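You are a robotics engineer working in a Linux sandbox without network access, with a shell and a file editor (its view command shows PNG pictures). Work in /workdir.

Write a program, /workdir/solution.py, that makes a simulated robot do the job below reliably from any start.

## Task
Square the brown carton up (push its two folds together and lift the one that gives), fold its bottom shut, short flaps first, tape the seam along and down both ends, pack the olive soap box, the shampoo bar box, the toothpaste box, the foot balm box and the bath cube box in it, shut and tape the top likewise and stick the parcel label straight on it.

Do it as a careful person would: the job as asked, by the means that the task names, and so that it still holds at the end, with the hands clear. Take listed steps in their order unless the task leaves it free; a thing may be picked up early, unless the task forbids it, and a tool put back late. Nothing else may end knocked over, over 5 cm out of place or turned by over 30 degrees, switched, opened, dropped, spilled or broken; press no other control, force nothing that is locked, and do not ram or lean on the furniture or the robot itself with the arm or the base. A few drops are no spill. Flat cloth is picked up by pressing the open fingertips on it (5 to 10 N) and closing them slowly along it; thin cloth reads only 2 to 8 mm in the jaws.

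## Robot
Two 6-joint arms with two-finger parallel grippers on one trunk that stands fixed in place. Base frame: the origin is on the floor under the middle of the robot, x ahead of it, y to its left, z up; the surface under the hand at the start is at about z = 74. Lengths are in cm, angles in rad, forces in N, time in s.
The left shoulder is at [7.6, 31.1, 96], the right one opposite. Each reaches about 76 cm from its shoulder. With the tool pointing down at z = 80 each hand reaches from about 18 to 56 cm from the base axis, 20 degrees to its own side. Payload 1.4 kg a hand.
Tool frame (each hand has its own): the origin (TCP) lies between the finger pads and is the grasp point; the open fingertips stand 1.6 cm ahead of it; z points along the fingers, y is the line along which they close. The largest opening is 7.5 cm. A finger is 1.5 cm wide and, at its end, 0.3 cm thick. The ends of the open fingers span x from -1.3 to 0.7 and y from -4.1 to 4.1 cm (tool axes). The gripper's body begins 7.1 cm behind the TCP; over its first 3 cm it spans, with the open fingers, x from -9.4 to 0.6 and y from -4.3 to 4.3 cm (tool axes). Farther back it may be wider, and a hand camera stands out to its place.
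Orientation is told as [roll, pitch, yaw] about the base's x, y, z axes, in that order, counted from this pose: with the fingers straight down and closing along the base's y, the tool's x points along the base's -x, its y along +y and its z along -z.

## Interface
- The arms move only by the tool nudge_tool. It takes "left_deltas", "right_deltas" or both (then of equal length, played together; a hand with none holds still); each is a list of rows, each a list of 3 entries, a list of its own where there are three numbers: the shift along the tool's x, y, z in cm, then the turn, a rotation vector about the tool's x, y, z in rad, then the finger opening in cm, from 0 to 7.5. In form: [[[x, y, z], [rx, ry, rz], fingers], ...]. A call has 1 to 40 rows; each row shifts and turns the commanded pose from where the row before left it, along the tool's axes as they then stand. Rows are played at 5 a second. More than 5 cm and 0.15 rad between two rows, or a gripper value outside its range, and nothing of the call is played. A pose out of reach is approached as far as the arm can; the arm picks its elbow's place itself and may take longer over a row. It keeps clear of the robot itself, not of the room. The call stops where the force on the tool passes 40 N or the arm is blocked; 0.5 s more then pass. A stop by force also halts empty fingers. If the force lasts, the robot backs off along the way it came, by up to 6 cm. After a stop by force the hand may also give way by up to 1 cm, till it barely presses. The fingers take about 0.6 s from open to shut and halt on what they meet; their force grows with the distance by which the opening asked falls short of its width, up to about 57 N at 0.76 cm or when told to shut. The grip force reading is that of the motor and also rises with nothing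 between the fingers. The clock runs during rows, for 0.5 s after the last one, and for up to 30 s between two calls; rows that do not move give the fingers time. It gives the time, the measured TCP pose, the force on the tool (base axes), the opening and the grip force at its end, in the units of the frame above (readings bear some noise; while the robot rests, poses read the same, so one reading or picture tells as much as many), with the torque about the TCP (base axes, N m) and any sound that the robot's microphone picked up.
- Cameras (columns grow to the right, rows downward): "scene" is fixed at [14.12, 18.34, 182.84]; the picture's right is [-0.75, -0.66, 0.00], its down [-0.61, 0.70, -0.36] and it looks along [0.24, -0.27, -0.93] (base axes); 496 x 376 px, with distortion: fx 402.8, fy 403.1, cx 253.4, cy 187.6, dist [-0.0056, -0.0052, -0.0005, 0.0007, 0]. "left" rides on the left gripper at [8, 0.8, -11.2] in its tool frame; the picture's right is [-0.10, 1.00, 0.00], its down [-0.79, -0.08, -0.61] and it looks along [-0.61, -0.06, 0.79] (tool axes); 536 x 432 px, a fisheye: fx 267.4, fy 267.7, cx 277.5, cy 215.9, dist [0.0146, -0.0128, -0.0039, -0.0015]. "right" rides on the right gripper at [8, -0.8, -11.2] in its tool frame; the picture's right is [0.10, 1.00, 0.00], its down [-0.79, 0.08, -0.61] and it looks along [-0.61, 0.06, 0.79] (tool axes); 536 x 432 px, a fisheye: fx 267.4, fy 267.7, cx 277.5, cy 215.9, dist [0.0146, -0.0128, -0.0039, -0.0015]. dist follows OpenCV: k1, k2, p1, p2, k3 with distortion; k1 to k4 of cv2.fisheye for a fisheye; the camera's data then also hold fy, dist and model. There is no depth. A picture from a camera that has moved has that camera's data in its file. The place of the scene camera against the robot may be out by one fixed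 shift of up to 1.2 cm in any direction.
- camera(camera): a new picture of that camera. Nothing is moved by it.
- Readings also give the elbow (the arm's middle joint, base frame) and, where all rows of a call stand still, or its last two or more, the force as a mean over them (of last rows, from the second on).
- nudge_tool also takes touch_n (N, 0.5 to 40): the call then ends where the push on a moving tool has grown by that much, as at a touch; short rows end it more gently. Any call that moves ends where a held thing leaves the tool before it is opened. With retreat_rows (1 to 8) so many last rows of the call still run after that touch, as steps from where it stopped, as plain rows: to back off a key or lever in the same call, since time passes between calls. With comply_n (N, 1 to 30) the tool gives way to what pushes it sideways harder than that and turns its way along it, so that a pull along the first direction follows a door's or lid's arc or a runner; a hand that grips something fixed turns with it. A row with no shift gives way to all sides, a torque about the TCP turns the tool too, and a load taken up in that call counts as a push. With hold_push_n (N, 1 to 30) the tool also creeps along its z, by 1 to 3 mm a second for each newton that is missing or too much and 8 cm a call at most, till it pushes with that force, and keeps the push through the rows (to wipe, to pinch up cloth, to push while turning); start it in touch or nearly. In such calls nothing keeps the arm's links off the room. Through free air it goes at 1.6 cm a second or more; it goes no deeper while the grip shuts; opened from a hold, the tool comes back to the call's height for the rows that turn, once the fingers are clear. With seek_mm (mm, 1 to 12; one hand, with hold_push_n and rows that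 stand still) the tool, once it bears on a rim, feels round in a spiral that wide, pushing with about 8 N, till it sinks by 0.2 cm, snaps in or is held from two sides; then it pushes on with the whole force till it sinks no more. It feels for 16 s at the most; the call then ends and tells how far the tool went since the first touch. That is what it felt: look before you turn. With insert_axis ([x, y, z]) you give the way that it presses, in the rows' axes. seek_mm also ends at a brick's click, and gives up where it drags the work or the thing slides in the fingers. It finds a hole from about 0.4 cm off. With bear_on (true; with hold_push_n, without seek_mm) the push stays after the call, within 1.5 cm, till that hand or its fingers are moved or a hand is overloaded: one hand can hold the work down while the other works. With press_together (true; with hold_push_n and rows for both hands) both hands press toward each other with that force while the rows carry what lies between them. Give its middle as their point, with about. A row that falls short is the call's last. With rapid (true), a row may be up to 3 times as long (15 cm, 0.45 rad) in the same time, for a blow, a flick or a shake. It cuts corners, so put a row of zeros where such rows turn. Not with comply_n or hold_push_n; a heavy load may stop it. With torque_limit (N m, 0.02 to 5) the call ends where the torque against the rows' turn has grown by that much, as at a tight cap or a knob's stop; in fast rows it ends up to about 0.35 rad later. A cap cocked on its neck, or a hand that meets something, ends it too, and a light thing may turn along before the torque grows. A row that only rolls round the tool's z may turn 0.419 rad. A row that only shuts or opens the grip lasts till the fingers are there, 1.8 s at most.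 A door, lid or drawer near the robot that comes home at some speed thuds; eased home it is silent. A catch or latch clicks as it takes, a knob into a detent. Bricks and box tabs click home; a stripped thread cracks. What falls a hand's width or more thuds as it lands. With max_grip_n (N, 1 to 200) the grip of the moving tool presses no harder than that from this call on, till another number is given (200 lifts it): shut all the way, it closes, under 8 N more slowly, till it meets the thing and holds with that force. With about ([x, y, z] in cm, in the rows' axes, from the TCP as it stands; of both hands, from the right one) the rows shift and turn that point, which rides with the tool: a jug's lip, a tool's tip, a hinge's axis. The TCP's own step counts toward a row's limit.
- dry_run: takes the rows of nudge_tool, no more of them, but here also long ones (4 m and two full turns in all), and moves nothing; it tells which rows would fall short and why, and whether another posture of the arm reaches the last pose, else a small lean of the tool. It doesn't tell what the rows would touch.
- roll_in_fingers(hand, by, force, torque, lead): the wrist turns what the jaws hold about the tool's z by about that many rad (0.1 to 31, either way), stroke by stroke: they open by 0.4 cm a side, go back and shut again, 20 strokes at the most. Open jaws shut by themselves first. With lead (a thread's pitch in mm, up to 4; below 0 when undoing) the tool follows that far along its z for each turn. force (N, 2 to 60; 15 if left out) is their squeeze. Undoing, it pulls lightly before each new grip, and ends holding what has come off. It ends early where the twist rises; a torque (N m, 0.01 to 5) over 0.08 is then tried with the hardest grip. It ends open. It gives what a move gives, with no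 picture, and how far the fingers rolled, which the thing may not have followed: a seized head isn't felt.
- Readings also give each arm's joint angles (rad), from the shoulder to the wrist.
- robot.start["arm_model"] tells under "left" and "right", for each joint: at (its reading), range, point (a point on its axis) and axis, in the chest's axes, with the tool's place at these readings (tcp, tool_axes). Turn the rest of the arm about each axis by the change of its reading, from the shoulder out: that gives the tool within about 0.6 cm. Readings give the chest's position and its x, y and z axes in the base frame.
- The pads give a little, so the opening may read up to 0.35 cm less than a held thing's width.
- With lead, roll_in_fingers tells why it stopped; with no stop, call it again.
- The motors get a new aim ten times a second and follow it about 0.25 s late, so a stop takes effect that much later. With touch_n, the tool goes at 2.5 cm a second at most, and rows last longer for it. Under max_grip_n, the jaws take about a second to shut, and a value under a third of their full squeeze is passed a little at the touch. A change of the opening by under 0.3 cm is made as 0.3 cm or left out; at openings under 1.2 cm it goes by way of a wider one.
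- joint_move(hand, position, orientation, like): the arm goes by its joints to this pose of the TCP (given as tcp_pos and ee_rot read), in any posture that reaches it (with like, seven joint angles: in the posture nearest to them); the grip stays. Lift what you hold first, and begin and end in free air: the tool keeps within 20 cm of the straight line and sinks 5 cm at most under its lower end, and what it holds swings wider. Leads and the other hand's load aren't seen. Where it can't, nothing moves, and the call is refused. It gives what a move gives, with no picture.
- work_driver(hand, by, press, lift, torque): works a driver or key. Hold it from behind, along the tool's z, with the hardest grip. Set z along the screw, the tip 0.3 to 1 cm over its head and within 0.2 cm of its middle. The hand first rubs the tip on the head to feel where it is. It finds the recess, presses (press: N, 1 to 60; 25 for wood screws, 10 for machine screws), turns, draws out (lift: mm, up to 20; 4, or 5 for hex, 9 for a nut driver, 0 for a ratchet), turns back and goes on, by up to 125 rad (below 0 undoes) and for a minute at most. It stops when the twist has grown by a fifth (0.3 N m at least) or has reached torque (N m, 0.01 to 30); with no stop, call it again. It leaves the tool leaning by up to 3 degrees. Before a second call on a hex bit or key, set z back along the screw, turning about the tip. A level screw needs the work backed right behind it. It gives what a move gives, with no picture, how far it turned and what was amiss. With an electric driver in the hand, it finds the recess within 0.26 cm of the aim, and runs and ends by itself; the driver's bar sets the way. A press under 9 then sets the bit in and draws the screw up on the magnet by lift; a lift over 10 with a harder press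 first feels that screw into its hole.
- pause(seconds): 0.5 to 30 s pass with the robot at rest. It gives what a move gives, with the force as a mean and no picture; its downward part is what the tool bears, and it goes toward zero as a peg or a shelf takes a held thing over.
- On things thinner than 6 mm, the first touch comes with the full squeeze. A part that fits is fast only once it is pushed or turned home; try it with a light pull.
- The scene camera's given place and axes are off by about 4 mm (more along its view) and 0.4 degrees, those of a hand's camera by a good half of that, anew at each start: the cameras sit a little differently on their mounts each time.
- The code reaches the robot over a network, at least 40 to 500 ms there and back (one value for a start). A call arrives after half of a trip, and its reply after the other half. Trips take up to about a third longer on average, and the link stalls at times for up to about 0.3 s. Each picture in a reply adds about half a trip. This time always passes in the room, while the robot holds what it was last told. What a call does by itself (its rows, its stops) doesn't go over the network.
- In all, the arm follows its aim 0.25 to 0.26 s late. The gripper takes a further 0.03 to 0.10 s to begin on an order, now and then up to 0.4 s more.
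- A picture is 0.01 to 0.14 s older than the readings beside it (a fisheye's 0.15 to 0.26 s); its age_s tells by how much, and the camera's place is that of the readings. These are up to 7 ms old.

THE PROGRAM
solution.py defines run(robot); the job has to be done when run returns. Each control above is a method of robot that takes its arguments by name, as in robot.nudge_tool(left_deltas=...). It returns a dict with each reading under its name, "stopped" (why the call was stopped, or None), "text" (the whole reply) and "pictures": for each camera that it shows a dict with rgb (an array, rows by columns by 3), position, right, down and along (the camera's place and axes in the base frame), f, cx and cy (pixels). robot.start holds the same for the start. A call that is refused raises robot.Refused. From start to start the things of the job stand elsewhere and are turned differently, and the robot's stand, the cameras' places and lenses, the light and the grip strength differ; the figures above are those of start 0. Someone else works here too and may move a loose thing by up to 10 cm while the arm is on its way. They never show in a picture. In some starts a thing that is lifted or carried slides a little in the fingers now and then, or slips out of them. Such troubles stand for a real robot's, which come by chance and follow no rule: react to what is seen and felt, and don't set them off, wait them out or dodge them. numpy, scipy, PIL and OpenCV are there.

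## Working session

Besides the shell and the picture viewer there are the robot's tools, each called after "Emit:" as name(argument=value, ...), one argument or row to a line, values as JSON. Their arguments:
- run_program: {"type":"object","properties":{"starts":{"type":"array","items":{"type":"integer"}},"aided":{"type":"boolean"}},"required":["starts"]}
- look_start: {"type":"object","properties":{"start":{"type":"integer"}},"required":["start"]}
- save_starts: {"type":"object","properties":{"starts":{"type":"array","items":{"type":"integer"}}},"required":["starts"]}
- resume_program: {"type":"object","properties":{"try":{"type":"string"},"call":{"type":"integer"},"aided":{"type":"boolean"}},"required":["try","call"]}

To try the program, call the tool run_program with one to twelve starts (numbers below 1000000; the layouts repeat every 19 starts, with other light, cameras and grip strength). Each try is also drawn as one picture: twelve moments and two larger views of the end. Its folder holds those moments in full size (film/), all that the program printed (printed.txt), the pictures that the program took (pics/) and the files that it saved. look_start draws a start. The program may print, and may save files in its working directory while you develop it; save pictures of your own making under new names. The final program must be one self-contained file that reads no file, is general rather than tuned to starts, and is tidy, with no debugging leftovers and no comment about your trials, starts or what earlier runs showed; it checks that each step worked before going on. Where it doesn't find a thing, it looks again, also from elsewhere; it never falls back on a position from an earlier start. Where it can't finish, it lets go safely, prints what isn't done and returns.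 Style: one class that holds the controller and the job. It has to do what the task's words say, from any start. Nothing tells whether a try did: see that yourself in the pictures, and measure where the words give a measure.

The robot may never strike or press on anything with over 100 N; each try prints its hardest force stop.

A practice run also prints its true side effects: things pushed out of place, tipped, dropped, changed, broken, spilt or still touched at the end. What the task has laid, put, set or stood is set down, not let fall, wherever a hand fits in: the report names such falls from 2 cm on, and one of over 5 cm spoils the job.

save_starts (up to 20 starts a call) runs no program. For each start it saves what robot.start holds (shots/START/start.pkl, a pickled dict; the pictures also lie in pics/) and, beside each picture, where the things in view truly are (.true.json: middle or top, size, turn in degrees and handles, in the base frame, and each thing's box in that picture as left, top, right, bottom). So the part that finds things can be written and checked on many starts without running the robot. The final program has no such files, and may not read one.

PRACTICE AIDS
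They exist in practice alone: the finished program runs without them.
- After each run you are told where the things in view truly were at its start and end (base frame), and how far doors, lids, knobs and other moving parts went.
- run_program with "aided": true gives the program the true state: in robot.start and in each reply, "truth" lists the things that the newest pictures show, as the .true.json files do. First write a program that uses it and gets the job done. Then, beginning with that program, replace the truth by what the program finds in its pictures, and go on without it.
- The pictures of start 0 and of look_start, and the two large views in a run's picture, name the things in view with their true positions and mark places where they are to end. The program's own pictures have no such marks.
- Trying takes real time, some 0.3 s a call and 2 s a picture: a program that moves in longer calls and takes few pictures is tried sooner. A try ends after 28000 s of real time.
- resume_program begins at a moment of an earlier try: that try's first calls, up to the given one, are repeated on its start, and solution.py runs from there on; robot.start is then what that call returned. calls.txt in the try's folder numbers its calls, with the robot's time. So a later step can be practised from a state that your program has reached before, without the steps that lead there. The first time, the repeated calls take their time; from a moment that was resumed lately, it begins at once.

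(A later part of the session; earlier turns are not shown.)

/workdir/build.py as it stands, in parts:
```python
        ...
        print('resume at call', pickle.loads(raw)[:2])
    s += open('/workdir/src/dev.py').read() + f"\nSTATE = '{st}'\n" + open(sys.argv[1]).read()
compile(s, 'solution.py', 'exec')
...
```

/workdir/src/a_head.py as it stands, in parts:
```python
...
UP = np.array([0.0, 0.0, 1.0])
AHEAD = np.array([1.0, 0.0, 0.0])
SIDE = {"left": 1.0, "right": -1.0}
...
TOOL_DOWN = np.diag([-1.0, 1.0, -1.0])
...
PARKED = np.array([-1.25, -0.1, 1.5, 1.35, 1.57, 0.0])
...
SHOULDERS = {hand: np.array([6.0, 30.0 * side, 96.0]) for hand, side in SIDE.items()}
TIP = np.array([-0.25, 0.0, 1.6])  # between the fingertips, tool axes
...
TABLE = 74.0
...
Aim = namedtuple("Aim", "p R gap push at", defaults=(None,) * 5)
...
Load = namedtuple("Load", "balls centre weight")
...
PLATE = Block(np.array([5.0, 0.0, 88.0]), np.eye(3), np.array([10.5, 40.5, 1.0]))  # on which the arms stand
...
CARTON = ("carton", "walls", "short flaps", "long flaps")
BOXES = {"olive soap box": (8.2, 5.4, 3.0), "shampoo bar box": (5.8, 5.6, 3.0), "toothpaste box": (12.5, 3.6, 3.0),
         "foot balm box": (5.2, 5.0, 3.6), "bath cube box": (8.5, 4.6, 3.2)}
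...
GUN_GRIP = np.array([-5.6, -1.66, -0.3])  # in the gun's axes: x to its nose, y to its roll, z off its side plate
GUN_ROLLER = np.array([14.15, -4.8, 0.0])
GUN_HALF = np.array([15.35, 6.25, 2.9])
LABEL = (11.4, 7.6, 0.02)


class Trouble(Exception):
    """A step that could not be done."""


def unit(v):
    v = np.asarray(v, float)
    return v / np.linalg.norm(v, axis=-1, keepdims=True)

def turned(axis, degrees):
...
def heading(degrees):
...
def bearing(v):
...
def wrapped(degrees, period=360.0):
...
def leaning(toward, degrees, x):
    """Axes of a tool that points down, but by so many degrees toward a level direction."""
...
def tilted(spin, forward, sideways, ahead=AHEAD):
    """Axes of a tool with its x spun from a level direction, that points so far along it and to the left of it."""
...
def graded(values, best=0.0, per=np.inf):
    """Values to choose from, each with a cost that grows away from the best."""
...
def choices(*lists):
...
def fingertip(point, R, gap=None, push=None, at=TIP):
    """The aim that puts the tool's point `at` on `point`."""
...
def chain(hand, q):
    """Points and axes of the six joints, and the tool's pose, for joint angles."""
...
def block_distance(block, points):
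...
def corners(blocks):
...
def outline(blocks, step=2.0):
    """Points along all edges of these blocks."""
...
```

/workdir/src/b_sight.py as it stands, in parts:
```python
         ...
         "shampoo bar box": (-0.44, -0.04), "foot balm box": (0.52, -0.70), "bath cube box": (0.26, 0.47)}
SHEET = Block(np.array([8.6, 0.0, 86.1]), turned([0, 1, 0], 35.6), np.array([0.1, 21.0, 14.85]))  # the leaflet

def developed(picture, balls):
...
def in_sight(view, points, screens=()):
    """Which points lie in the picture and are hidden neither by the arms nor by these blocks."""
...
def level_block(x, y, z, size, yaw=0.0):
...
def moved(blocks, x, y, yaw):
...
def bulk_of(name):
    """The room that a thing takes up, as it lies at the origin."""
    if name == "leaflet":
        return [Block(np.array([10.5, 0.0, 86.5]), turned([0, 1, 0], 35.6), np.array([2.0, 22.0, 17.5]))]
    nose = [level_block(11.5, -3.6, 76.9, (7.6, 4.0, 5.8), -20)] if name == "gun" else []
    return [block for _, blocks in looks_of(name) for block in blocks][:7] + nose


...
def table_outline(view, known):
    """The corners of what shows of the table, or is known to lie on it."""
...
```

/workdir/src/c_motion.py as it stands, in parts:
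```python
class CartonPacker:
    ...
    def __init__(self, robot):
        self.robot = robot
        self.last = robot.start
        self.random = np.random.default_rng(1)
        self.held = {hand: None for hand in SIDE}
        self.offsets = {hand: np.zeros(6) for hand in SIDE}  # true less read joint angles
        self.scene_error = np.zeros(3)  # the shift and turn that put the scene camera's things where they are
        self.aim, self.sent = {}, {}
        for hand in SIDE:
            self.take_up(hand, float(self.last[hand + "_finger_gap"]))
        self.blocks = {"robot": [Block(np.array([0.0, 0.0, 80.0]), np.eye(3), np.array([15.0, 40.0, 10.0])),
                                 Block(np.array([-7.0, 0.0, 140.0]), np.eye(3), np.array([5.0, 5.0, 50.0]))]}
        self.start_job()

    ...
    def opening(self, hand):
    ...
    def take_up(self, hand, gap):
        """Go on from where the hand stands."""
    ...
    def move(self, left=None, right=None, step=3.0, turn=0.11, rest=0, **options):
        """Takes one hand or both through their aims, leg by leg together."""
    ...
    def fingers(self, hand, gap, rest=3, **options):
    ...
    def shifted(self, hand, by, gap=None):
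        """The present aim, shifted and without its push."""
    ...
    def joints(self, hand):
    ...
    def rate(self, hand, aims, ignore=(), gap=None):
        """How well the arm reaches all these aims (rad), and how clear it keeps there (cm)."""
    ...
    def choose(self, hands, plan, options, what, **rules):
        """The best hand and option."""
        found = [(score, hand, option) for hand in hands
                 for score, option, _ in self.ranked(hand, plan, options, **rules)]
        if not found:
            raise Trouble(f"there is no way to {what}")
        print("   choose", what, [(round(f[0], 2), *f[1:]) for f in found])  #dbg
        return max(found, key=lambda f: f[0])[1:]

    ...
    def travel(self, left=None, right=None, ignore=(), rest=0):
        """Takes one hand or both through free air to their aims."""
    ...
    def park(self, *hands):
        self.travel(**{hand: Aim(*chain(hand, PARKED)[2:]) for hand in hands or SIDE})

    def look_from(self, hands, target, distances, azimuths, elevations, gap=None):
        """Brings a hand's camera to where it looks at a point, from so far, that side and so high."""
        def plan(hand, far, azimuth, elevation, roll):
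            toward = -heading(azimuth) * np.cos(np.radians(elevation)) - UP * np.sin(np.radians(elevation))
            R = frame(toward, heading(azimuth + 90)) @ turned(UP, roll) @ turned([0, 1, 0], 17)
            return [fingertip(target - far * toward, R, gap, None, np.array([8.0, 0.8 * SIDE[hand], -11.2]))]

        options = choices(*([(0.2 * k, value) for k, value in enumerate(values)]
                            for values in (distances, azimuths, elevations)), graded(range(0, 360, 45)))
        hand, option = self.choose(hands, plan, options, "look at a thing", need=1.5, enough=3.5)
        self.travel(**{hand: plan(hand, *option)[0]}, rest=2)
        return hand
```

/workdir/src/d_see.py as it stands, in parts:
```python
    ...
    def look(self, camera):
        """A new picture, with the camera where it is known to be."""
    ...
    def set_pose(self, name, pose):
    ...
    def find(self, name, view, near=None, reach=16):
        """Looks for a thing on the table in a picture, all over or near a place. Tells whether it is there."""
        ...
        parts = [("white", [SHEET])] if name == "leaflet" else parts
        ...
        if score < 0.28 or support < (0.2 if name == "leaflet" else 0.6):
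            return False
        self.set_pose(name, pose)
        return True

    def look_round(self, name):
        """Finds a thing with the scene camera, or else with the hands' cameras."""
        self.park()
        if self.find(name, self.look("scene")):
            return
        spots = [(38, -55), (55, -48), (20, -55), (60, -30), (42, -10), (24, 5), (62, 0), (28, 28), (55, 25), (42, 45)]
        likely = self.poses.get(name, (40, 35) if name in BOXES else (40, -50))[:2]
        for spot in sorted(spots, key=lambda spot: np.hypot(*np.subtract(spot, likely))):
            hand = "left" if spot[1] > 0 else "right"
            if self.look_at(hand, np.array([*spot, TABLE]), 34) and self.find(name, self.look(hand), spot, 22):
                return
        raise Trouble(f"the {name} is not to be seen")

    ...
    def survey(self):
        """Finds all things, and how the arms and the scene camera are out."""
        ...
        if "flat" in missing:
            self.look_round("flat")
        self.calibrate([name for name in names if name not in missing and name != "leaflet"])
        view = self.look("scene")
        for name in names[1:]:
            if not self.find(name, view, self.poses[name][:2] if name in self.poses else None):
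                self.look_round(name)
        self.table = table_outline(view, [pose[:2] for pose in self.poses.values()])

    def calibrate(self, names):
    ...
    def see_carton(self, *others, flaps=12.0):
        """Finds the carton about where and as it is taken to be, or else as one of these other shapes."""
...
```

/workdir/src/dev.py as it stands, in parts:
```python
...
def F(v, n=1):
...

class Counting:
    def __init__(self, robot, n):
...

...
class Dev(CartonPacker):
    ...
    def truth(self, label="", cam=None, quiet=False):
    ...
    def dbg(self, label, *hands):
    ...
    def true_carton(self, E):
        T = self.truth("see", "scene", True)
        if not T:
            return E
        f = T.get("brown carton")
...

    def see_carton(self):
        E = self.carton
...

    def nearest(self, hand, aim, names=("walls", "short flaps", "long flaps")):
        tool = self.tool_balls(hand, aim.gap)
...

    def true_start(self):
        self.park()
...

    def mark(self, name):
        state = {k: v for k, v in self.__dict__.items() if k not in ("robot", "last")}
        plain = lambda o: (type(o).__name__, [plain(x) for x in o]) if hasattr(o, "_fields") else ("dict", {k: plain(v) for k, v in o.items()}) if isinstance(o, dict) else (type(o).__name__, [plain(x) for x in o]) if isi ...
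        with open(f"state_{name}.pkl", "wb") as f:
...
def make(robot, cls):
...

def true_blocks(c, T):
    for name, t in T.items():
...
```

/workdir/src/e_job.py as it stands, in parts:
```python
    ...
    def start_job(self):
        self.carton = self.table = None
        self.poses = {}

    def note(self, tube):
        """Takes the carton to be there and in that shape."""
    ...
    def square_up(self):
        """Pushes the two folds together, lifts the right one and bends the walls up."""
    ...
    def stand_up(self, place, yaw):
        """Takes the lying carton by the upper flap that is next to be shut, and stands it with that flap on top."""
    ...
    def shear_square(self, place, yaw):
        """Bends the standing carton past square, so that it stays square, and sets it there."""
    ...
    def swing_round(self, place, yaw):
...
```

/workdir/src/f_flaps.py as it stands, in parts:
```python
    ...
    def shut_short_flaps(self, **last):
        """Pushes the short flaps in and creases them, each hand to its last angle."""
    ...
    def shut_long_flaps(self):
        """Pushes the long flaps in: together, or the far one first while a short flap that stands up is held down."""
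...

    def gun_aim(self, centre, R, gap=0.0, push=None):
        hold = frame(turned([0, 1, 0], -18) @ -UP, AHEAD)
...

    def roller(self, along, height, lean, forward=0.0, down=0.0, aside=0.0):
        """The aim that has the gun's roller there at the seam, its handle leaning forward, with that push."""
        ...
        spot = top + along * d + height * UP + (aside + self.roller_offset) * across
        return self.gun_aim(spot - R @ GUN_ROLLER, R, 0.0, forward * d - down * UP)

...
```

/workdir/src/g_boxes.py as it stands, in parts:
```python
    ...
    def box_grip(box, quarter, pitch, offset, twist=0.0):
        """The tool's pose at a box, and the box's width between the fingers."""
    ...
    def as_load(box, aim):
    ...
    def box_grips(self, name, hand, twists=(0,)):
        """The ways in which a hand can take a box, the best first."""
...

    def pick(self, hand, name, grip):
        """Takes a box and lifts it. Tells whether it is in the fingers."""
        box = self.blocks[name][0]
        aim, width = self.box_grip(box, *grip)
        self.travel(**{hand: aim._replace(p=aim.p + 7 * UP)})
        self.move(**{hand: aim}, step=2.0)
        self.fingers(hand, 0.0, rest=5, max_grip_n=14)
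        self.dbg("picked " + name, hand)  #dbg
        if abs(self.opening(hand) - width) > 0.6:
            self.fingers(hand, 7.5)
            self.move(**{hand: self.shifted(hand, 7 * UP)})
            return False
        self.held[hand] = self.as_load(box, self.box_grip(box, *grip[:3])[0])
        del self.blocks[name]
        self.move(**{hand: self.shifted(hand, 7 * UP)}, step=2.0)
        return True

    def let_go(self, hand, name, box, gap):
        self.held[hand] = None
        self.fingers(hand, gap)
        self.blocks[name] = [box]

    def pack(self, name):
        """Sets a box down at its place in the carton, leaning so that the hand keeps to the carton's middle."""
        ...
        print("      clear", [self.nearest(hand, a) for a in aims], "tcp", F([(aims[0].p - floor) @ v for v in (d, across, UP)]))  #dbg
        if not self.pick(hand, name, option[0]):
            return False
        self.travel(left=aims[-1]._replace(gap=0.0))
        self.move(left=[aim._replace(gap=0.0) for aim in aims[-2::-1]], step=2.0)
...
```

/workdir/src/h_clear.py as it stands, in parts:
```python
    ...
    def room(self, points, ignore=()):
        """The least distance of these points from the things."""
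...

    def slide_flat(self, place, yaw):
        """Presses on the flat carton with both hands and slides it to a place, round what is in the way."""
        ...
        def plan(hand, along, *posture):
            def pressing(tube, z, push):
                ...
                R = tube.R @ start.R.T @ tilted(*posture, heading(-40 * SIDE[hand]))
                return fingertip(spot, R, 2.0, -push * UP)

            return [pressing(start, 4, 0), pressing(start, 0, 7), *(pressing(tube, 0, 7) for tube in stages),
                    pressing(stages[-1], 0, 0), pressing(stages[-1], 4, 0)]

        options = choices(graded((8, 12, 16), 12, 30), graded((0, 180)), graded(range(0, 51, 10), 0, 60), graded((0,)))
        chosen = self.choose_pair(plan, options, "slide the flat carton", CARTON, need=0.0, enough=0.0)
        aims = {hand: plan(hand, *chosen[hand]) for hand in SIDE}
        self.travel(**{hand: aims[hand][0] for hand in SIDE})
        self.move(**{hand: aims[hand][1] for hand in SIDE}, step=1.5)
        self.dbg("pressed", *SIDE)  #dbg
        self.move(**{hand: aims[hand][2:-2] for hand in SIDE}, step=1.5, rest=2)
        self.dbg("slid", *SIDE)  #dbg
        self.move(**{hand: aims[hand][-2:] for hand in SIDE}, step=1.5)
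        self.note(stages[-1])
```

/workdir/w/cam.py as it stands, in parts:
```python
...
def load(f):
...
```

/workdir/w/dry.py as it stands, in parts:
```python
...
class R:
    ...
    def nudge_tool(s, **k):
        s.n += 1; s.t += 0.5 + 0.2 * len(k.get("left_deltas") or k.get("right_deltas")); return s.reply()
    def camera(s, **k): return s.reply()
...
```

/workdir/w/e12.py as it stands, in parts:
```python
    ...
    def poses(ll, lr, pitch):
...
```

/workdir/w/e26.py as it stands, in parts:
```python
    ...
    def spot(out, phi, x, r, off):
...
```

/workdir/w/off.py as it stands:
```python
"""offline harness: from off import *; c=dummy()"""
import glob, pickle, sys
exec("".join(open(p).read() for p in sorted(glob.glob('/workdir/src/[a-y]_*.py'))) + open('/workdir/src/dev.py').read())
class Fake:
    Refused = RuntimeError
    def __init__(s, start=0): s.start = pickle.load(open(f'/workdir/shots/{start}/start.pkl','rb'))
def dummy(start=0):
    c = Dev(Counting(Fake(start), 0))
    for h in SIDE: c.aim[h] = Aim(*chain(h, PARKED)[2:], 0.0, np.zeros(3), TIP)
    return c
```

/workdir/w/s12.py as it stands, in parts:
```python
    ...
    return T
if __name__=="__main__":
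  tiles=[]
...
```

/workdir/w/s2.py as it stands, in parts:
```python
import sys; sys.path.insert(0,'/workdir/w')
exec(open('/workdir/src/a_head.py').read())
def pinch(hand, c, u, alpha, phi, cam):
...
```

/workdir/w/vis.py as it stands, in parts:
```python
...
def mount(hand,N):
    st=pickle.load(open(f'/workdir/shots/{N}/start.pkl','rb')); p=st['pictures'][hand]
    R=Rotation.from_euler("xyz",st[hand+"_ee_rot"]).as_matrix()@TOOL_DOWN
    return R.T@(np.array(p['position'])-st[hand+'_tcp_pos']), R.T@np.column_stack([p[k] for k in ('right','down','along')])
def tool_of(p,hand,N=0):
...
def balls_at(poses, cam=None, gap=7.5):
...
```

```bash
cd /workdir && cp -r src w/src_ctx9 && python3 - <<'E'
def sub(p, old, new, count=1):
    s=open(p).read(); assert old in s, (p, old[:60]); open(p,'w').write(s.replace(old,new,count))
def cut(p, a, b, new=""):
    s=open(p).read(); i=s.index(a); j=s.index(b,i) if b else len(s); open(p,'w').write(s[:i]+new+s[j:])
sub('src/b_sight.py','np.array([10.5, 0.0, 86.5])','np.array([8.6, 0.0, 86.1])')
sub('src/b_sight.py','np.array([2.0, 22.0, 17.5]))]','np.array([1.8, 22.5, 17.0]))]')
cut('src/c_motion.py','\n    def look_from(',None)
sub('src/a_head.py','GUN_HALF = np.array([15.35, 6.25, 2.9])\n','''GUN_BALLS = np.array([(x, -1.66, 0, 1.8) for x in (-14, -11.5, -9)] + [(14.15, -4.8, z, 1.2) for z in (-1.7, 0, 1.7)]
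                     + [(3.7 + 2.6 * np.cos(a), 1.05 + 2.6 * np.sin(a), 0, 2.8) for a in np.arange(6) * np.pi / 3]
                     + [(10.5, -3.3, z, 1.6) for z in (-1.4, 1.4)])
# Where the carton lies or stands, and its yaw: to be squared up, for its short flaps, for the tape, to be packed.
SITES = {"flat": (42.0, -11.0, -90), "fold": (41.0, -4.0, -90), "tape": (40.5, -7.0, -31), "pack": (40.0, 0.0, -41)}
''')
# ---- seeing
sub('src/d_see.py','''            return False
        self.set_pose(name, pose)
        return True
''','''            return False
        if name in self.poses and name not in ("gun", "feeder"):
            period = 90 if name in BOXES and BOXES[name][0] < 6 else 180
            pose[2] = self.poses[name][2] + wrapped(pose[2] - self.poses[name][2], period)
        self.set_pose(name, pose)
        return True

    def confirm(self, name, camera):
        """Takes a last look at a thing before the hand goes for it."""
        before = self.poses[name]
        if not self.find(name, self.look(camera), before[:2], 11):
            self.locate(name)
            raise Trouble(f"the {name} was not in sight of the hand")
        if np.linalg.norm((self.poses[name] - before) * [1, 1, 0.1]) > 2.0:
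            raise Trouble(f"the {name} has been moved")
''')
sub('src/d_see.py','''    def look_round(self, name):
        """Finds a thing with the scene camera, or else with the hands' cameras."""
        self.park()
        if self.find(name, self.look("scene")):
            return
''','''    def locate(self, name, view=None):
        """Finds a thing with the scene camera, or else with the hands' cameras."""
        if view is None:
            self.park()
            view = self.look("scene")
        if name in self.poses and self.find(name, view, self.poses[name][:2], 12) or self.find(name, view):
            return
''')
sub('src/d_see.py','''            self.look_round("flat")
''','''            self.locate("flat", view)
''')
sub('src/d_see.py','''            if not self.find(name, view, self.poses[name][:2] if name in self.poses else None):
                self.look_round(name)
        self.table = table_outline(view, [pose[:2] for pose in self.poses.values()])
''','''            self.locate(name, view)
        self.table = table_outline(view, [pose[:2] for pose in self.poses.values()])
        grid = np.array([(x, y, TABLE + 1.5) for x in range(22, 63, 3) for y in range(-5, 56, 3)])
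        self.spots = grid[in_sight(view, grid, [PLATE])]
        self.site_shift = np.clip((np.linalg.norm(self.poses.get("leaflet", [70, 0])[:2]) - 70) / 3, -2.0, 3.5)
''')
sub('src/d_see.py','''            self.park()
            view = self.look("scene")
        if name in''','''            self.park()
            view = self.look("scene")
        if name in''')
sub('src/c_motion.py','''        self.travel(**{hand: Aim(*chain(hand, PARKED)[2:]) for hand in hands or SIDE})''','''        away = [hand for hand in hands or SIDE if np.abs(self.joints(hand) - PARKED).max() > 0.1]
        if away:
            self.travel(**{hand: Aim(*chain(hand, PARKED)[2:]) for hand in away})''')
sub('src/e_job.py','''        self.carton = self.table = None
        self.poses = {}
''','''        self.carton = self.table = self.spots = self.gun_home = None
        self.poses, self.site_shift, self.packed = {}, 0.0, []
        self.carrying = dict.fromkeys(SIDE)

    def site(self, name):
        """The place and yaw for a step, farther out where the table begins farther out."""
        x, y, yaw = SITES[name]
        return np.array([x + self.site_shift, y]), yaw

    def is_at(self, name, cm=2.5, degrees=7):
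        place, yaw = self.site(name)
        return (np.linalg.norm(self.carton.centre[:2] - place) < cm
                and abs(wrapped(bearing(self.carton.R[:, 0]) - yaw, 180)) < degrees)
''')
# ---- the gun
cut('src/f_flaps.py','    def gun_aim(','    def roller(')
sub('src/f_flaps.py','''        return self.gun_aim(spot - R @ GUN_ROLLER, R, 0.0, forward * d - down * UP)''','''        return self.gun_aim(spot - R @ GUN_ROLLER, R)._replace(push=forward * d - down * UP)''')
open('src/i_gun.py','w').write('''
    # ---------------------------------------------------------------- the tape gun

    @staticmethod
    def gun_aim(centre, R, lean=18, side=1, gap=0.0):
        """The tool at the gun's handle, leaning toward its nose; for taping, with the camera on that side (1)."""
        hold = leaning(AHEAD, lean, side * AHEAD)
        return Aim(centre + R @ GUN_GRIP, R @ hold, gap, None, hold.T @ (GUN_ROLLER - GUN_GRIP))

    def at_gun(self, pose, grip, *heights, gap=0.0):
        """The aims at and over the gun as it lies there."""
        return [self.gun_aim(np.array([*pose[:2], 76.9 + z]), turned(UP, pose[2]), *grip, gap) for z in heights]

    def take_gun(self, grip=(18, 1), lift=8):
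        self.travel(right=self.at_gun(self.poses["gun"], grip, 8, gap=6.0), rest=2)
        self.confirm("gun", "right")
        if self.gun_home is None:
            self.gun_home = self.poses["gun"]
        self.move(right=self.at_gun(self.poses["gun"], grip, 4, 0, gap=6.0), step=2.0)
        self.fingers("right", 3.2, rest=1, max_grip_n=200)
        self.fingers("right", 0.0)
        self.dbg("gun", "right")  #dbg
        if abs(self.opening("right") - 2.2) > 0.4:
            raise Trouble("the tape gun's handle is not in the fingers")
        hold = self.gun_aim(np.zeros(3), np.eye(3), *grip)
        balls = np.column_stack([(GUN_BALLS[:, :3] - hold.p) @ hold.R, GUN_BALLS[:, 3]])
        self.held["right"] = Load(balls, (np.array([1.0, 0.0, -0.3]) - hold.p) @ hold.R, 4.5)
        self.carrying["right"] = "gun", grip
        del self.blocks["gun"]
        self.move(right=self.at_gun(self.poses["gun"], grip, lift), step=2.0)

    def lay_gun(self, pose, lift=7):
        over, near, down = self.at_gun(pose, self.carrying["right"][1], lift, 1.5, 0)
        self.travel(right=over)
        self.move(right=near, step=2.0)
        self.move(right=down._replace(push=-5.5 * UP), step=0.5)
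        self.held["right"] = self.carrying["right"] = None
        self.move(right=down)
        self.fingers("right", 6.0)
        self.set_pose("gun", pose)
        self.move(right=self.shifted("right", 8 * UP))
        self.dbg_thing("gun", pose)  #dbg

    def shift_gun(self, pose):
        """Lays the gun there, by whichever grip serves both places."""
        def plan(_, *grip):
            return [aim for place in (self.poses["gun"], pose) for aim in self.at_gun(place, grip, 8, 0, gap=6.0)]

        options = choices(graded((10, 20, 30, 40), 20, 40), graded((-1, 1)))
        self.take_gun(self.choose(["right"], plan, options, "move the tape gun", ignore=("gun", "table", *CARTON))[1], 4)
        self.lay_gun(pose, 4)

    def ready_gun(self):
        """Sees to it that the gun lies out of the way, and such that the hand can take it for taping."""
        def plan(_, *pose):
            return self.at_gun(pose, (18, 1), 8, 0, gap=6.0)

        def fits(pose, slack):
            points = outline(moved(bulk_of("gun"), *pose)[::7], 4.0)
            return (self.rate("right", plan("right", *pose), ("gun", "table", *CARTON))[0] > 0.02 + 0.06 * slack
                    and block_distance(site, points).min() > 2 * slack and self.room(points, ("gun",)) > 3 * slack - 1
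                    and (not slack or self.table_margin([pose[:2]]) > min(margin, 6)))

        home = self.poses["gun"]
        site = level_block(*self.site("flat")[0], TABLE, (36, 52, 20))
        margin = self.table_margin([home[:2]])
        if not fits(home, 0):
            options = choices(graded(range(-12, 13, 3), 0, 10), graded(range(-21, 10, 3), 0, 10), graded(range(0, 71, 5), 0, 40))
            pose = next((home + change for _, change in options if fits(home + change, 1)), None)
            if pose is None:
                raise Trouble("there is no room for the tape gun")
            self.shift_gun(pose)

    def return_gun(self):
        """Lays the gun back where it was."""
        for _ in range(3):
            self.locate("gun")
            off = self.poses["gun"] - self.gun_home
            if np.hypot(*off[:2]) < 2.0 and abs(wrapped(off[2])) < 12:
                return
            self.shift_gun(self.gun_home)
        raise Trouble("the tape gun does not come to lie where it was")
''')
# ---- boxes
cut('src/g_boxes.py','    def pick(','    def pack(','''    def pick(self, hand, name, grip):
        """Takes a box and lifts it."""
        aim = self.box_grip(self.blocks[name][0], *grip)[0]
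        self.travel(**{hand: aim._replace(p=aim.p + 7 * UP)}, rest=2)
        self.confirm(name, hand)
        box = self.blocks[name][0]
        aim, width = self.box_grip(box, *grip)
        self.move(**{hand: [aim._replace(p=aim.p + 4 * UP), aim]}, step=2.0)
        self.fingers(hand, 0.0, rest=5, max_grip_n=14)
        self.dbg("picked " + name, hand)  #dbg
        if abs(self.opening(hand) - width) > 0.6:
            raise Trouble(f"the {name} is not in the fingers")
        self.held[hand], self.carrying[hand] = self.as_load(box, self.box_grip(box, *grip[:3])[0]), (name, grip)
        del self.blocks[name]
        self.move(**{hand: self.shifted(hand, 6 * UP)}, step=2.0)

    def let_go(self, hand, name, box, gap):
        self.held[hand] = self.carrying[hand] = None
        self.fingers(hand, gap)
        self.blocks[name], self.poses[name] = [box], np.array([*box.centre[:2], bearing(box.R[:, 0])])

''')
sub('src/g_boxes.py','''        if not self.pick(hand, name, option[0]):
            return False
        self.travel(left=aims[-1]''','''        self.pick(hand, name, option[0])
        self.travel(left=aims[-1]''')
cut('src/g_boxes.py','''        return True

    def put_aside''',None,'''
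    def put_aside(self, hand, name):
        """Sets a box down in a free spot: beside the site with the left hand, or within that hand's reach."""
        box = level_block(*self.poses[name][:2], TABLE + BOXES[name][2] / 2, BOXES[name], self.poses[name][2])

        def lying(spot, turn):
            return level_block(*spot[:2], box.centre[2], BOXES[name], bearing(spot - SHOULDERS["left"]) + turn)

        def cost(spot, turn):
            points = outline([lying(spot, turn)], 3.0)
            if hand == "left" and points[:, 1].min() < 19 or self.table_margin([spot[:2]]) < box.half[0] + 3:
                return np.inf
            far = {each: np.linalg.norm((spot - SHOULDERS[each])[:2]) for each in SIDE}
            return (max(6 - self.room(points, (name,)), 0) ** 2 / 9 + abs(turn) / 60
                    + (abs(far["left"] - 42) if hand == "left" else max(far.values()) - 45) / 12)

        def setting(grip, spot, turn, half):
            aim, flat = self.box_grip(box, *grip[:3])[0], lying(spot, turn + half - 90 * (grip[0] % 2))
            return Aim(flat.centre + flat.R @ box.R.T @ (aim.p - box.centre), flat.R @ box.R.T @ aim.R, 7.5), flat

        def plan(_, grip, place, half):
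            aim = setting(grip, *place, half)[0]
            return [aim, aim._replace(p=aim.p + 6 * UP)]

        if self.held[hand]:
            grips = [(0.0, self.carrying[hand][1])]
        else:
            twists = (0, -15, 15, -28, 28) + (-42, 42) * int(box.half[0] > 6)
            grips = [(-score, option) for score, option, _ in self.box_grips(name, hand, twists)[:6]]
        places = sorted(((cost(spot, turn), (tuple(spot), turn)) for spot in self.spots for turn in (0, -30, 30, -60, 60)))
        options = choices(grips, [place for place in places[:60] if place[0] < 4], graded((0, 180)))
        option = self.choose([hand], plan, options, "move the " + name, ignore=(name,), need=0.3, enough=1.0)[1]
        if not self.held[hand]:
            self.pick(hand, name, option[0])
        down, over = plan(hand, *option)
        self.travel(**{hand: over._replace(gap=0.0)})
        self.move(**{hand: down._replace(gap=0.0)}, step=2.0)
        self.let_go(hand, name, setting(option[0], *option[1], option[2])[1], 7.5)
        self.move(**{hand: over})
        self.dbg_thing(name, self.poses[name])  #dbg
''')
sub('src/a_head.py','''class Trouble(Exception):
    """A step that could not be done."""
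''','''class Trouble(Exception):
    """A step that could not be done."""


class NoWay(Trouble):
    """A step for which the arms have no posture; nothing has been moved."""
''')
sub('src/c_motion.py','raise Trouble(f"there is no way to {what}")','raise NoWay(f"there is no way to {what}")',2)
sub('src/h_clear.py','''    def slide_flat(''','''    def table_margin(self, points):
        return min(cv2.pointPolygonTest(self.table, (float(x), float(y)), True) for x, y in points)

    def drag(self, name):
        """Presses on a box that is too far off to be taken, and draws it nearer."""
        box = self.blocks[name][0]

        def plan(hand, toward, far, *posture):
            R = tilted(*posture, unit((box.centre - SHOULDERS[hand]) * [1, 1, 0]))
            top, way = box.centre + box.half[2] * UP, heading(toward)
            return [fingertip(top + along * way + z * UP, R, 0.0, -push * UP + pull * way) for along, z, push, pull in
                    ((0, 3, 0, 0), (0, 0, 4, 0), (far, 0, 4, 2), (far, 3, 0, 0))]

        def cost(toward, far):
            points = outline([box]) + np.linspace(0.3, 1, 4)[:, None, None] * far * heading(toward)
            nearest = np.linalg.norm((box.centre + far * heading(toward) - SHOULDERS["left"])[:2])
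            return nearest / 5 + 3 * max(1.5 - self.room(points, (name,)), 0)

        ways = sorted((cost(toward, far), (toward, far)) for toward in range(60, 241, 15) for far in (5, 8, 11))
        options = [(price, (*way, *posture)) for price, (way, *posture) in
                   choices(ways[:6], graded((180, 0)), graded(range(30, 76, 5), 30, 60), graded((0,)))]
        hand, option = self.choose(SIDE, plan, options, "reach the " + name, ignore=(name,), enough=1.0)
        aims = plan(hand, *option)
        self.travel(**{hand: aims[0]})
        self.move(**{hand: aims[1:]}, step=1.2)
        self.locate(name)

    def fetch(self, name):
        """Brings a box to the left of the site, if need be by way of the right hand."""
        for _ in range(4):
            try:
                return self.put_aside("left", name)
            except NoWay:
                self.park("left")
            try:
                if np.linalg.norm(self.poses[name][:2] - SHOULDERS["left"][:2]) < 52:
                    raise NoWay
                self.put_aside("right", name)
                self.park("right")
            except NoWay:
                self.drag(name)
        raise Trouble(f"the {name} cannot be fetched")

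    def clear_site(self, wait=False):
        """Moves the boxes that are in the carton's way, and those that are far off."""
        def far(name):
            return np.linalg.norm(self.poses[name][:2] - SHOULDERS["left"][:2])

        for name in sorted(set(BOXES) - set(self.packed), key=far):
            if corners(self.blocks[name])[:, 1].min() < 17 or far(name) > 58:
                try:
                    self.fetch(name)
                except NoWay:
                    if not wait:
                        raise

    def place_flat(self):
        """Brings the flat carton to where both hands reach its folds."""
        def cost(pose):
            sweep = moved([level_block(0, 0, 78, (39, 26, 8)), level_block(0, 0, 78, (52, 8, 8))], *pose)
            off = (pose - [*place, yaw]) / [3.0, 6.0, 12.0]
            return off @ off + max(2.5 - self.room(outline(sweep), CARTON), 0) ** 2

        place, yaw = self.site("flat")
        best = min((np.array([*place + [x, y], yaw]) for x in range(-4, 3, 2) for y in range(-4, 9, 2)), key=cost)
        for _ in range(3):
            self.locate("flat")
            if cost(self.poses["flat"]) < cost(best) + 1.2:
                return
            self.slide_flat(best[:2], best[2])
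        self.locate("flat")

    def slide_flat(''')
sub('src/h_clear.py','''                return fingertip(spot, R, 2.0, -push * UP)

            return [pressing(start, 4, 0), pressing(start, 0, 7), *(pressing(tube, 0, 7) for tube in stages),
                    pressing(stages[-1], 0, 0), pressing(stages[-1], 4, 0)]
''','''                return fingertip(spot, R, 2.0, -push * UP)

            aims = [pressing(tube, 0, 7) for tube in (start, *stages)]
            pulls = [b._replace(push=b.push + 2.2 * unit(b.p + b.R @ TIP - a.p - a.R @ TIP + 1e-6))
                     for a, b in itertools.pairwise(aims)]
            return [pressing(start, 4, 0), aims[0], *pulls, aims[-1], pressing(stages[-1], 0, 0), pressing(stages[-1], 4, 0)]
''')
sub('src/h_clear.py','''        self.move(**{hand: aims[hand][2:-2] for hand in SIDE}, step=1.5, rest=2)
        self.dbg("slid", *SIDE)  #dbg
        self.move(**{hand: aims[hand][-2:] for hand in SIDE}, step=1.5)
        self.note(stages[-1])
''','''        self.move(**{hand: aims[hand][2:-3] for hand in SIDE}, step=1.5, rest=2)
        self.dbg("slid", *SIDE)  #dbg
        self.move(**{hand: aims[hand][-3:] for hand in SIDE}, step=1.5)
        self.set_pose("flat", [*place, yaw])
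''')
sub('src/h_clear.py','''        self.travel(**{hand: aims[hand][0] for hand in SIDE})
''','''        self.travel(**{hand: aims[hand][0] for hand in SIDE})
        self.confirm("flat", "scene")
''')
E
cat > src/y_job.py <<'E'

    # ---------------------------------------------------------------- the job

    def withdraw(self):
        """Sets down what the hands carry, lets go of all else and takes the hands away."""
        for hand in SIDE:
            self.take_up(hand, self.aim[hand].gap)
            if self.carrying[hand] and self.opening(hand) < 1.2 and self.carrying[hand][0] != "label":
                self.held[hand] = self.carrying[hand] = None
        for hand in SIDE:
            if not self.carrying[hand] and np.abs(self.joints(hand) - PARKED).max() > 0.1:
                self.fingers(hand, 7.5 if self.opening(hand) > 1.2 else 3.0)
                back = [self.shifted(hand, by) for by in (2 * UP - 4 * self.aim[hand].R[:, 2], 5 * UP)]
                back = [aim for aim in back if self.rate(hand, [aim])[0] > 0.02]
                if back:
                    self.move(**{hand: back[0]}, step=1.5)
        for hand in SIDE:
            if self.carrying[hand] and self.carrying[hand][0] == "gun":
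                self.lay_gun(self.poses["gun"])
            elif self.carrying[hand] and self.carrying[hand][0] in BOXES:
                self.put_aside(hand, self.carrying[hand][0])
        self.park()

    def look_over(self):
        """Finds the carton and the loose things anew."""
        self.park()
        view = self.look("scene")
        for name in ("gun", *BOXES):
            if name not in self.packed and not (name == "gun" and name in self.blocks and
                                                not in_sight(view, self.blocks[name][1].centre[None])[0]):
                self.locate(name, view)

    def make_room(self):
        self.ready_gun()
        self.clear_site(wait=True)
        self.place_flat()
        self.clear_site()

    def open_carton(self):
        """Squares the carton up and stands it on the site with its bottom flaps on top."""
        for _ in range(8):
            tube, (place, yaw) = self.carton, self.site("fold")
            if tube.R[2, 2] > 0.5:
                if abs(tube.shear - 90) < 4:
                    return
                self.shear_square(place, yaw)
            elif tube.shear > 22:
                self.stand_up(place, yaw + 12)
            else:
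                self.place_flat()
                self.square_up()
            self.park()
            self.see_carton(tube)
        raise Trouble("the carton does not stay square")

    def bring_to(self, name):
        for _ in range(3):
            if self.is_at(name):
                return
            tube = self.carton
            self.swing_round(*self.site(name))
            self.park()
            self.see_carton(tube)

    def fold_shut(self):
        """Folds the flaps at the upper end, the short ones first."""
        for more in (0, 5, 8):
            self.bring_to("fold")
            if self.carton.shut:
                self.shut_short_flaps(left=152 + more, right=108)
            else:
                self.shut_short_flaps(left=152 + more, right=152 + more)
            self.park()
            self.see_carton()
            self.bring_to("tape")
            self.shut_long_flaps()
            self.park()
            if min(self.see_carton(flaps=20).flaps[1::2]) > 30:
                return
        raise Trouble("the long flaps do not go down")
E
python3 - <<'E'
p='/workdir/src/dev.py'; s=open(p).read()
i=s.index('    def see_carton(self):'); j=s.index('    def nearest(')
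s=s[:i]+'''    def true_of(self, name):
        T = {t["name"].replace("brown carton ", ""): t for t in self.robot.truth or []}
        t = T.get({"gun": "blue tape gun", "feeder": "parcel label", "flat": "brown carton"}.get(name, name))
        if t:
            return np.array([*(np.array(t["centre"]) + 8 * heading(t["yaw"]) * (name == "flat"))[:2], t["yaw"] + 90 * (name == "feeder")])

    def off(self, name, pose):
        t = self.true_of(name)
        if t is None:
            return "at " + F(pose)
        e = np.array(pose) - t
        return "err " + F([*e[:2], wrapped(e[2], 90 if name in ("shampoo bar box", "foot balm box") else 180 if name in BOXES else 360)])

    def dbg_found(self, name, view, score, support, pose):
        print(f"   find[{self.robot.n}{'h' if view.lens[3] else 's'}] {name[:7]} {score:.2f}/{support:.2f} {F(pose, 0)} {self.off(name, pose)}")

    def dbg_thing(self, name, pose):
        print(f"   laid[{self.robot.n}] {name[:7]} {F(pose, 0)} {self.off(name, pose)}")

    def dbg_carton(self, view, E, t, fit, first, agree):
        true = None
        try:
            true = self.true_carton(t)
            err = f"err {F((t.centre - true.centre)[:2])} yaw {wrapped(bearing(t.R[:, 0]) - bearing(true.R[:, 0]), 180):.1f} sh {t.shear - true.shear:.1f} true flaps {F(true.flaps, 0)}"
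        except Exception as e:
            err = repr(e)
        print(f"   SEE[{self.robot.n}] {F(t.centre)} yaw {bearing(t.R[:, 0]):.0f} sh {t.shear:.0f} fl {F(t.flaps, 0)} agree {first:.2f}/{agree:.2f} sup {fit.support:.2f} | {err} | exp {F((E.centre - t.centre)[:2])} {wrapped(bearing(E.R[:, 0]) - bearing(t.R[:, 0]), 180):.0f} {E.shear - t.shear:.0f}")
        with open("cartons.pkl", "ab") as f:
            pickle.dump(plain((self.robot.n, view._replace(tint=None, light=None), E, t, true, self.blocks)), f)

'''+s[j:]
s=s.replace('''        T = self.truth("see", "scene", True)
        if not T:
            return E''','''        T = self.truth("see", None, True)
        if not T:
            return None''')
i=s.index('        plain = lambda'); j=s.index('\n',i)+1
pl=s[i:j].strip(); s=s[:i]+s[j:]
s=s.replace('class Counting:', pl+'''
_print = print
def print(*a):
    with open("log.txt", "a") as f:
        _print(*a, file=f)


class Counting:''')
s=s[:s.index('    def true_start(')]+s[s.index('    def mark('):s.index('def true_blocks(')]
s+='''def stages(robot, steps):
    c, stage = make(robot, Dev)
    names = [n for n, _ in steps]
    import time
    for name, step in steps[names.index(stage) + 1 if stage else 0:]:
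        for k in range(3):
            try:
                if k:
                    c.withdraw(); c.look_over()
                step(c)
                break
            except (Trouble, robot.Refused) as e:
                print("!! TROUBLE", name, c.robot.n, e, "|", c.last["stopped"], "|", " < ".join(f.name for f in traceback.extract_tb(e.__traceback__)[::-1][:4]))
                _print("trouble", name, c.robot.n, e)
            except Exception:
                print(traceback.format_exc()); _print("crash", name, c.robot.n); return
        else:
            return
        c.mark(name); print("   cpu", round(time.process_time()))
    _print("done")
'''
open(p,'w').write(s)
E
sed -i 's/^def dummy/print = _print\ndef dummy/' w/off.py
cat > w/e40.py <<'E'

def run(robot):
    stages(robot, [("survey", Dev.survey), ("room", Dev.make_room), ("open", Dev.open_carton), ("fold1", Dev.fold_shut)])
E
python3 build.py w/e40.py && python3 -m pyflakes solution.py 2>&1 | head; grep -n "GUN_HALF\|look_round\|look_from" src/*.py
```

```text
python3.13: No module named pyflakes
```

```bash
cd /workdir/w && cat > dry2.py <<'E'
"""planning check with a perfect robot and no pictures: dry2.py layouts 'stage,stage' [-v]"""
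from vis import *
from s12 import truth
import time
V='-v' in sys.argv
if not V: print=lambda *a: None
class Perfect:
    Refused=RuntimeError
    def __init__(s,N): s.start=pickle.load(open(f'/workdir/shots/{N}/start.pkl','rb')); s.t=0
    def reply(s):
        c=s.c; d=dict(c.last,stopped=None,text="snap",truth=None,time_s=s.t)
        for h in SIDE:
            d[h+"_tcp_pos"]=c.aim[h].p; d[h+"_ee_rot"]=Rotation.from_matrix(c.aim[h].R@TOOL_DOWN.T).as_euler("xyz"); d[h+"_finger_gap"]=c.aim[h].gap or (c.w if h==c.wh else 0)
        return d
    def nudge_tool(s,**k): s.t+=0.8+0.2*len(k.get("left_deltas") or k.get("right_deltas")); return s.reply()
    def pause(s,seconds): s.t+=seconds; return s.reply()
class Dry(Dev):
    w,wh=0,None
    def look(s,cam): return s.view
    def find(s,name,*a,**k):
        if name not in s.blocks and name!="flat": s.set_pose(name,s.poses[name])
        return True
    def see_carton(s,*a,**k): return s.carton
    def dbg_pictures(s): pass
    def pick(s,hand,name,grip): s.wh=hand; s.w=s.box_grip(s.blocks[name][0],*grip)[1]; s.acts.append(hand[0]+":"+name[:4]); super().pick(hand,name,grip)
    def take_gun(s,*a): s.wh,s.w="right",2.2; super().take_gun(*a)
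    def lay_gun(s,pose,*a): s.acts.append("gun"+F(s.poses["gun"],0)+F(pose,0)); super().lay_gun(pose,*a)
    def slide_flat(s,place,yaw): s.acts.append("flat"+F(place,0)); super().slide_flat(place,yaw)
    def drag(s,name):
        super().drag(name); h=[h for h in SIDE if h in s.moved][0]; s.acts.append("drag"+h[0]+name[:4]); s.set_pose(name,[*s.moved[h][-1].p[:2]+(s.moved[h][-1].R@TIP)[:2],s.poses[name][2]])
    def move(s,**k):
        if k.get("step")==1.2: s.moved=k
        return super().move(**k)
    def roll(s,*steps,**k):
        a,z=super().roll(*steps,**k)
        return (a,z-3) if len(steps)==1 and len(steps[0])==5 and steps[0][4]==7 and a>12.5 else (a,z)
LEAF={0:(78,-10,-2),1:(64.7,-5.7,-4),2:(76,6.4,0),3:(67.7,.6,-1),4:(75,-1,2),5:(75.6,-3.7,1),6:(73.8,0,-1),7:(65.3,2.4,-2),8:(64.6,-3.5,-1),9:(69.7,1,1),10:(80,-7.7,0),11:(66.7,9,5),12:(65,0,-6),13:(73.6,1,-4),14:(63,-5,2),15:(54.5,-39,-45),16:(79.7,10,1.5),17:(76,-3,0),18:(61,-13,-1)}
def world(N):
    r=Perfect(N); c=Dry(Counting(r,0)); r.c=c; c.acts=[]; T=truth(N); c.robot.truth=list(T.values())
    p=r.start['pictures']['scene']; c.view=v=developed(p,balls_at({}))
    for name in ("feeder","gun","flat",*BOXES):
        t=c.true_of(name)
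        if t is None: t={"gun":(48,-50,5),"feeder":(28,-57,-50) if N==15 else (60,-38,0)}.get(name,(36,40,0)); _print("   (no truth for",name,")")
        c.set_pose(name,t)
    c.robot.truth=None
    c.set_pose("leaflet",LEAF[N]); c.calibrate=lambda names:None; c.survey()
    return c
if __name__=="__main__":
  for N in eval(sys.argv[1]):
    t0=time.time(); c=world(N)
    try:
        for st in sys.argv[2].split(";"): eval("c."+st)
        res="ok"
    except Trouble as e: res="TROUBLE "+st+" "+str(e)+" | "+" < ".join(f.name for f in traceback.extract_tb(e.__traceback__)[::-1][:4])
    _print(N,res,*c.acts,f"t={c.last['time_s']:.0f} calls={c.robot.n} cpu={time.time()-t0:.0f}",flush=True)
E
(timeout 550 python3 dry2.py "range(0,19,2)" "make_room()" > /tmp/a.txt 2>&1 &) ; timeout 550 python3 dry2.py "range(1,19,2)" "make_room()" 2>&1 | tail -30; sleep 15; tail -30 /tmp/a.txt
```

```text
Traceback (most recent call last):
  File "/workdir/w/dry2.py", line 50, in <module>
    t0=time.time(); c=world(N)
                      ~~~~~^^^
  File "/workdir/w/dry2.py", line 43, in world
    if t is None: t={"gun":(48,-50,5),"feeder":(28,-57,-50) if N==15 else (60,-38,0)}.get(name,(36,40,0)); _print("   (no truth for",name,")")
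                                                                                                           ^^^^^^
NameError: name '_print' is not defined. Did you mean: 'print'?
   choose move the tape gun [(-0.0, 'right', (20, -1))]
       r: e=(-0.0 0.0 -0.0) f=(-0.0 0.0 0.0) g=2.2 
   laid[12] gun (50 -56 26) at (49.9 -55.6 26.0)
   choose move the foot balm box [(np.float64(-0.05), 'left', ((1, -20, 0, 0), ((np.float64(46.0), np.float64(43.0), np.float64(75.5)), 0), 180))]
       l: e=(0.0 0.0 -0.0) f=(-0.0 -0.0 -0.0) g=5.2 
   laid[20] foot ba (46 43 108) at (46.0 43.0 108.0)
   choose move the toothpaste box [(np.float64(-1.44), 'left', ((0, -50, 0, 0), ((np.float64(61.0), np.float64(40.0), np.float64(75.5)), 0), 180))]
       l: e=(0.0 -0.0 0.0) f=(0.0 0.0 -0.0) g=3.6 
   laid[28] toothpa (61 40 -170) at (61.0 40.0 -169.7)
   choose move the shampoo bar box [(np.float64(-1.25), 'left', ((0, -40, 0, 0), ((np.float64(61.0), np.float64(28.0), np.float64(75.5)), 0), 180))]
       l: e=(0.0 0.0 0.0) f=(-0.0 0.0 0.0) g=5.6 
   laid[36] shampoo (61 28 178) at (61.0 28.0 177.9)
   pair slide the flat carton -0.5 {'left': (12, 180, 30, 0), 'right': (12, 180, 0, 0)} ['(0.48 0.78)', '(0.70 1.15)']
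       l: e=(0.0 0.0 0.0) f=(-0.0 0.0 -7.0) g=2.0 r: e=(-0.0 0.0 -0.0) f=(-0.0 0.0 -7.0) g=2.0 
       l: e=(-0.0 0.0 0.0) f=(-0.3 2.2 -7.0) g=2.0 r: e=(-0.0 0.0 -0.0) f=(1.0 2.0 -7.0) g=2.0 
Traceback (most recent call last):
  File "/workdir/w/dry2.py", line 55, in <module>
    _print(N,res,*c.acts,f"t={c.last['time_s']:.0f} calls={c.robot.n} cpu={time.time()-t0:.0f}",flush=True)
    ^^^^^^
NameError: name '_print' is not defined. Did you mean: 'print'?
```

```bash
cd /workdir/w && sed -i 's/^if not V: print=lambda \*a: None/import off; _print=off._print\nif not V: off.print=lambda *a: None/' dry2.py && cat > par.sh <<'E'
#!/bin/bash
# par.sh 'stages' : dry run on all layouts
cd /workdir/w; export OMP_NUM_THREADS=1 OPENBLAS_NUM_THREADS=1
timeout 570 python3 dry2.py "${2:-list(range(19))}[::2]" "$1" > /tmp/a.txt 2>&1 &
timeout 570 python3 dry2.py "${2:-list(range(19))}[1::2]" "$1" > /tmp/b.txt 2>&1; wait
cat /tmp/a.txt /tmp/b.txt | cut -c1-260 | tail -50
E
chmod +x par.sh; ./par.sh "make_room()"
```

```text
0 ok gun(50 -56 -4)(50 -56 26) l:foot l:toot l:sham flat(43 -11) t=93 calls=42 cpu=4
   (no truth for gun )
2 ok gun(48 -50 5)(48 -50 25) l:foot t=44 calls=21 cpu=2
   (no truth for gun )
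4 ok gun(48 -50 5)(48 -50 25) l:oliv l:toot l:bath flat(44 -9) t=94 calls=42 cpu=4
   (no truth for gun )
6 ok gun(48 -50 5)(48 -47 30) l:oliv l:sham l:toot r:foot l:foot flat(43 -11) t=139 calls=60 cpu=7
   (no truth for gun )
8 TROUBLE make_room() there is no room for the tape gun | ready_gun < make_room < <module> < <module> t=3 calls=1 cpu=3
   (no truth for gun )
10 ok gun(48 -50 5)(48 -50 25) l:sham l:foot r:oliv l:oliv flat(45 -11) t=122 calls=52 cpu=5
   (no truth for gun )
12 ok gun(48 -50 5)(48 -50 25) l:oliv l:bath l:foot flat(38 -11) t=95 calls=42 cpu=4
   (no truth for gun )
14 TROUBLE make_room() there is no room for the tape gun | ready_gun < make_room < <module> < <module> t=3 calls=1 cpu=3
   (no truth for gun )
   (no truth for flat )
16 TROUBLE make_room() there is no way to slide the flat carton | choose_pair < slide_flat < slide_flat < place_flat gun(48 -50 5)(48 -47 30) l:oliv dragltoot l:toot flat(45 -9) t=85 calls=33 cpu=4
   (no truth for gun )
18 TROUBLE make_room() there is no room for the tape gun | ready_gun < make_room < <module> < <module> t=3 calls=1 cpu=2
   (no truth for gun )
1 TROUBLE make_room() there is no room for the tape gun | ready_gun < make_room < <module> < <module> t=4 calls=1 cpu=3
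3 ok l:bath l:toot flat(39 -9) t=57 calls=23 cpu=3
5 ok gun(48 -47 16)(51 -50 31) l:oliv l:toot l:foot flat(44 -11) t=92 calls=42 cpu=4
   (no truth for gun )
7 ok gun(48 -50 5)(48 -50 25) l:oliv l:toot l:foot flat(38 -3) t=90 calls=42 cpu=4
   (no truth for gun )
9 ok gun(48 -50 5)(48 -50 25) l:sham l:oliv t=59 calls=29 cpu=2
   (no truth for flat )
11 TROUBLE make_room() there is no way to slide the flat carton | choose_pair < slide_flat < slide_flat < place_flat gun(43 -39 17)(43 -45 27) l:toot flat(41 -9) t=43 calls=21 cpu=2
   (no truth for gun )
13 ok gun(48 -50 5)(48 -47 30) l:toot l:bath r:foot l:foot flat(43 -11) t=120 calls=52 cpu=6
   (no truth for gun )
15 TROUBLE make_room() there is no room for the tape gun | ready_gun < make_room < <module> < <module> t=3 calls=1 cpu=2
   (no truth for gun )
17 ok gun(48 -50 5)(48 -50 25) l:sham l:bath l:foot t=74 calls=37 cpu=3
```

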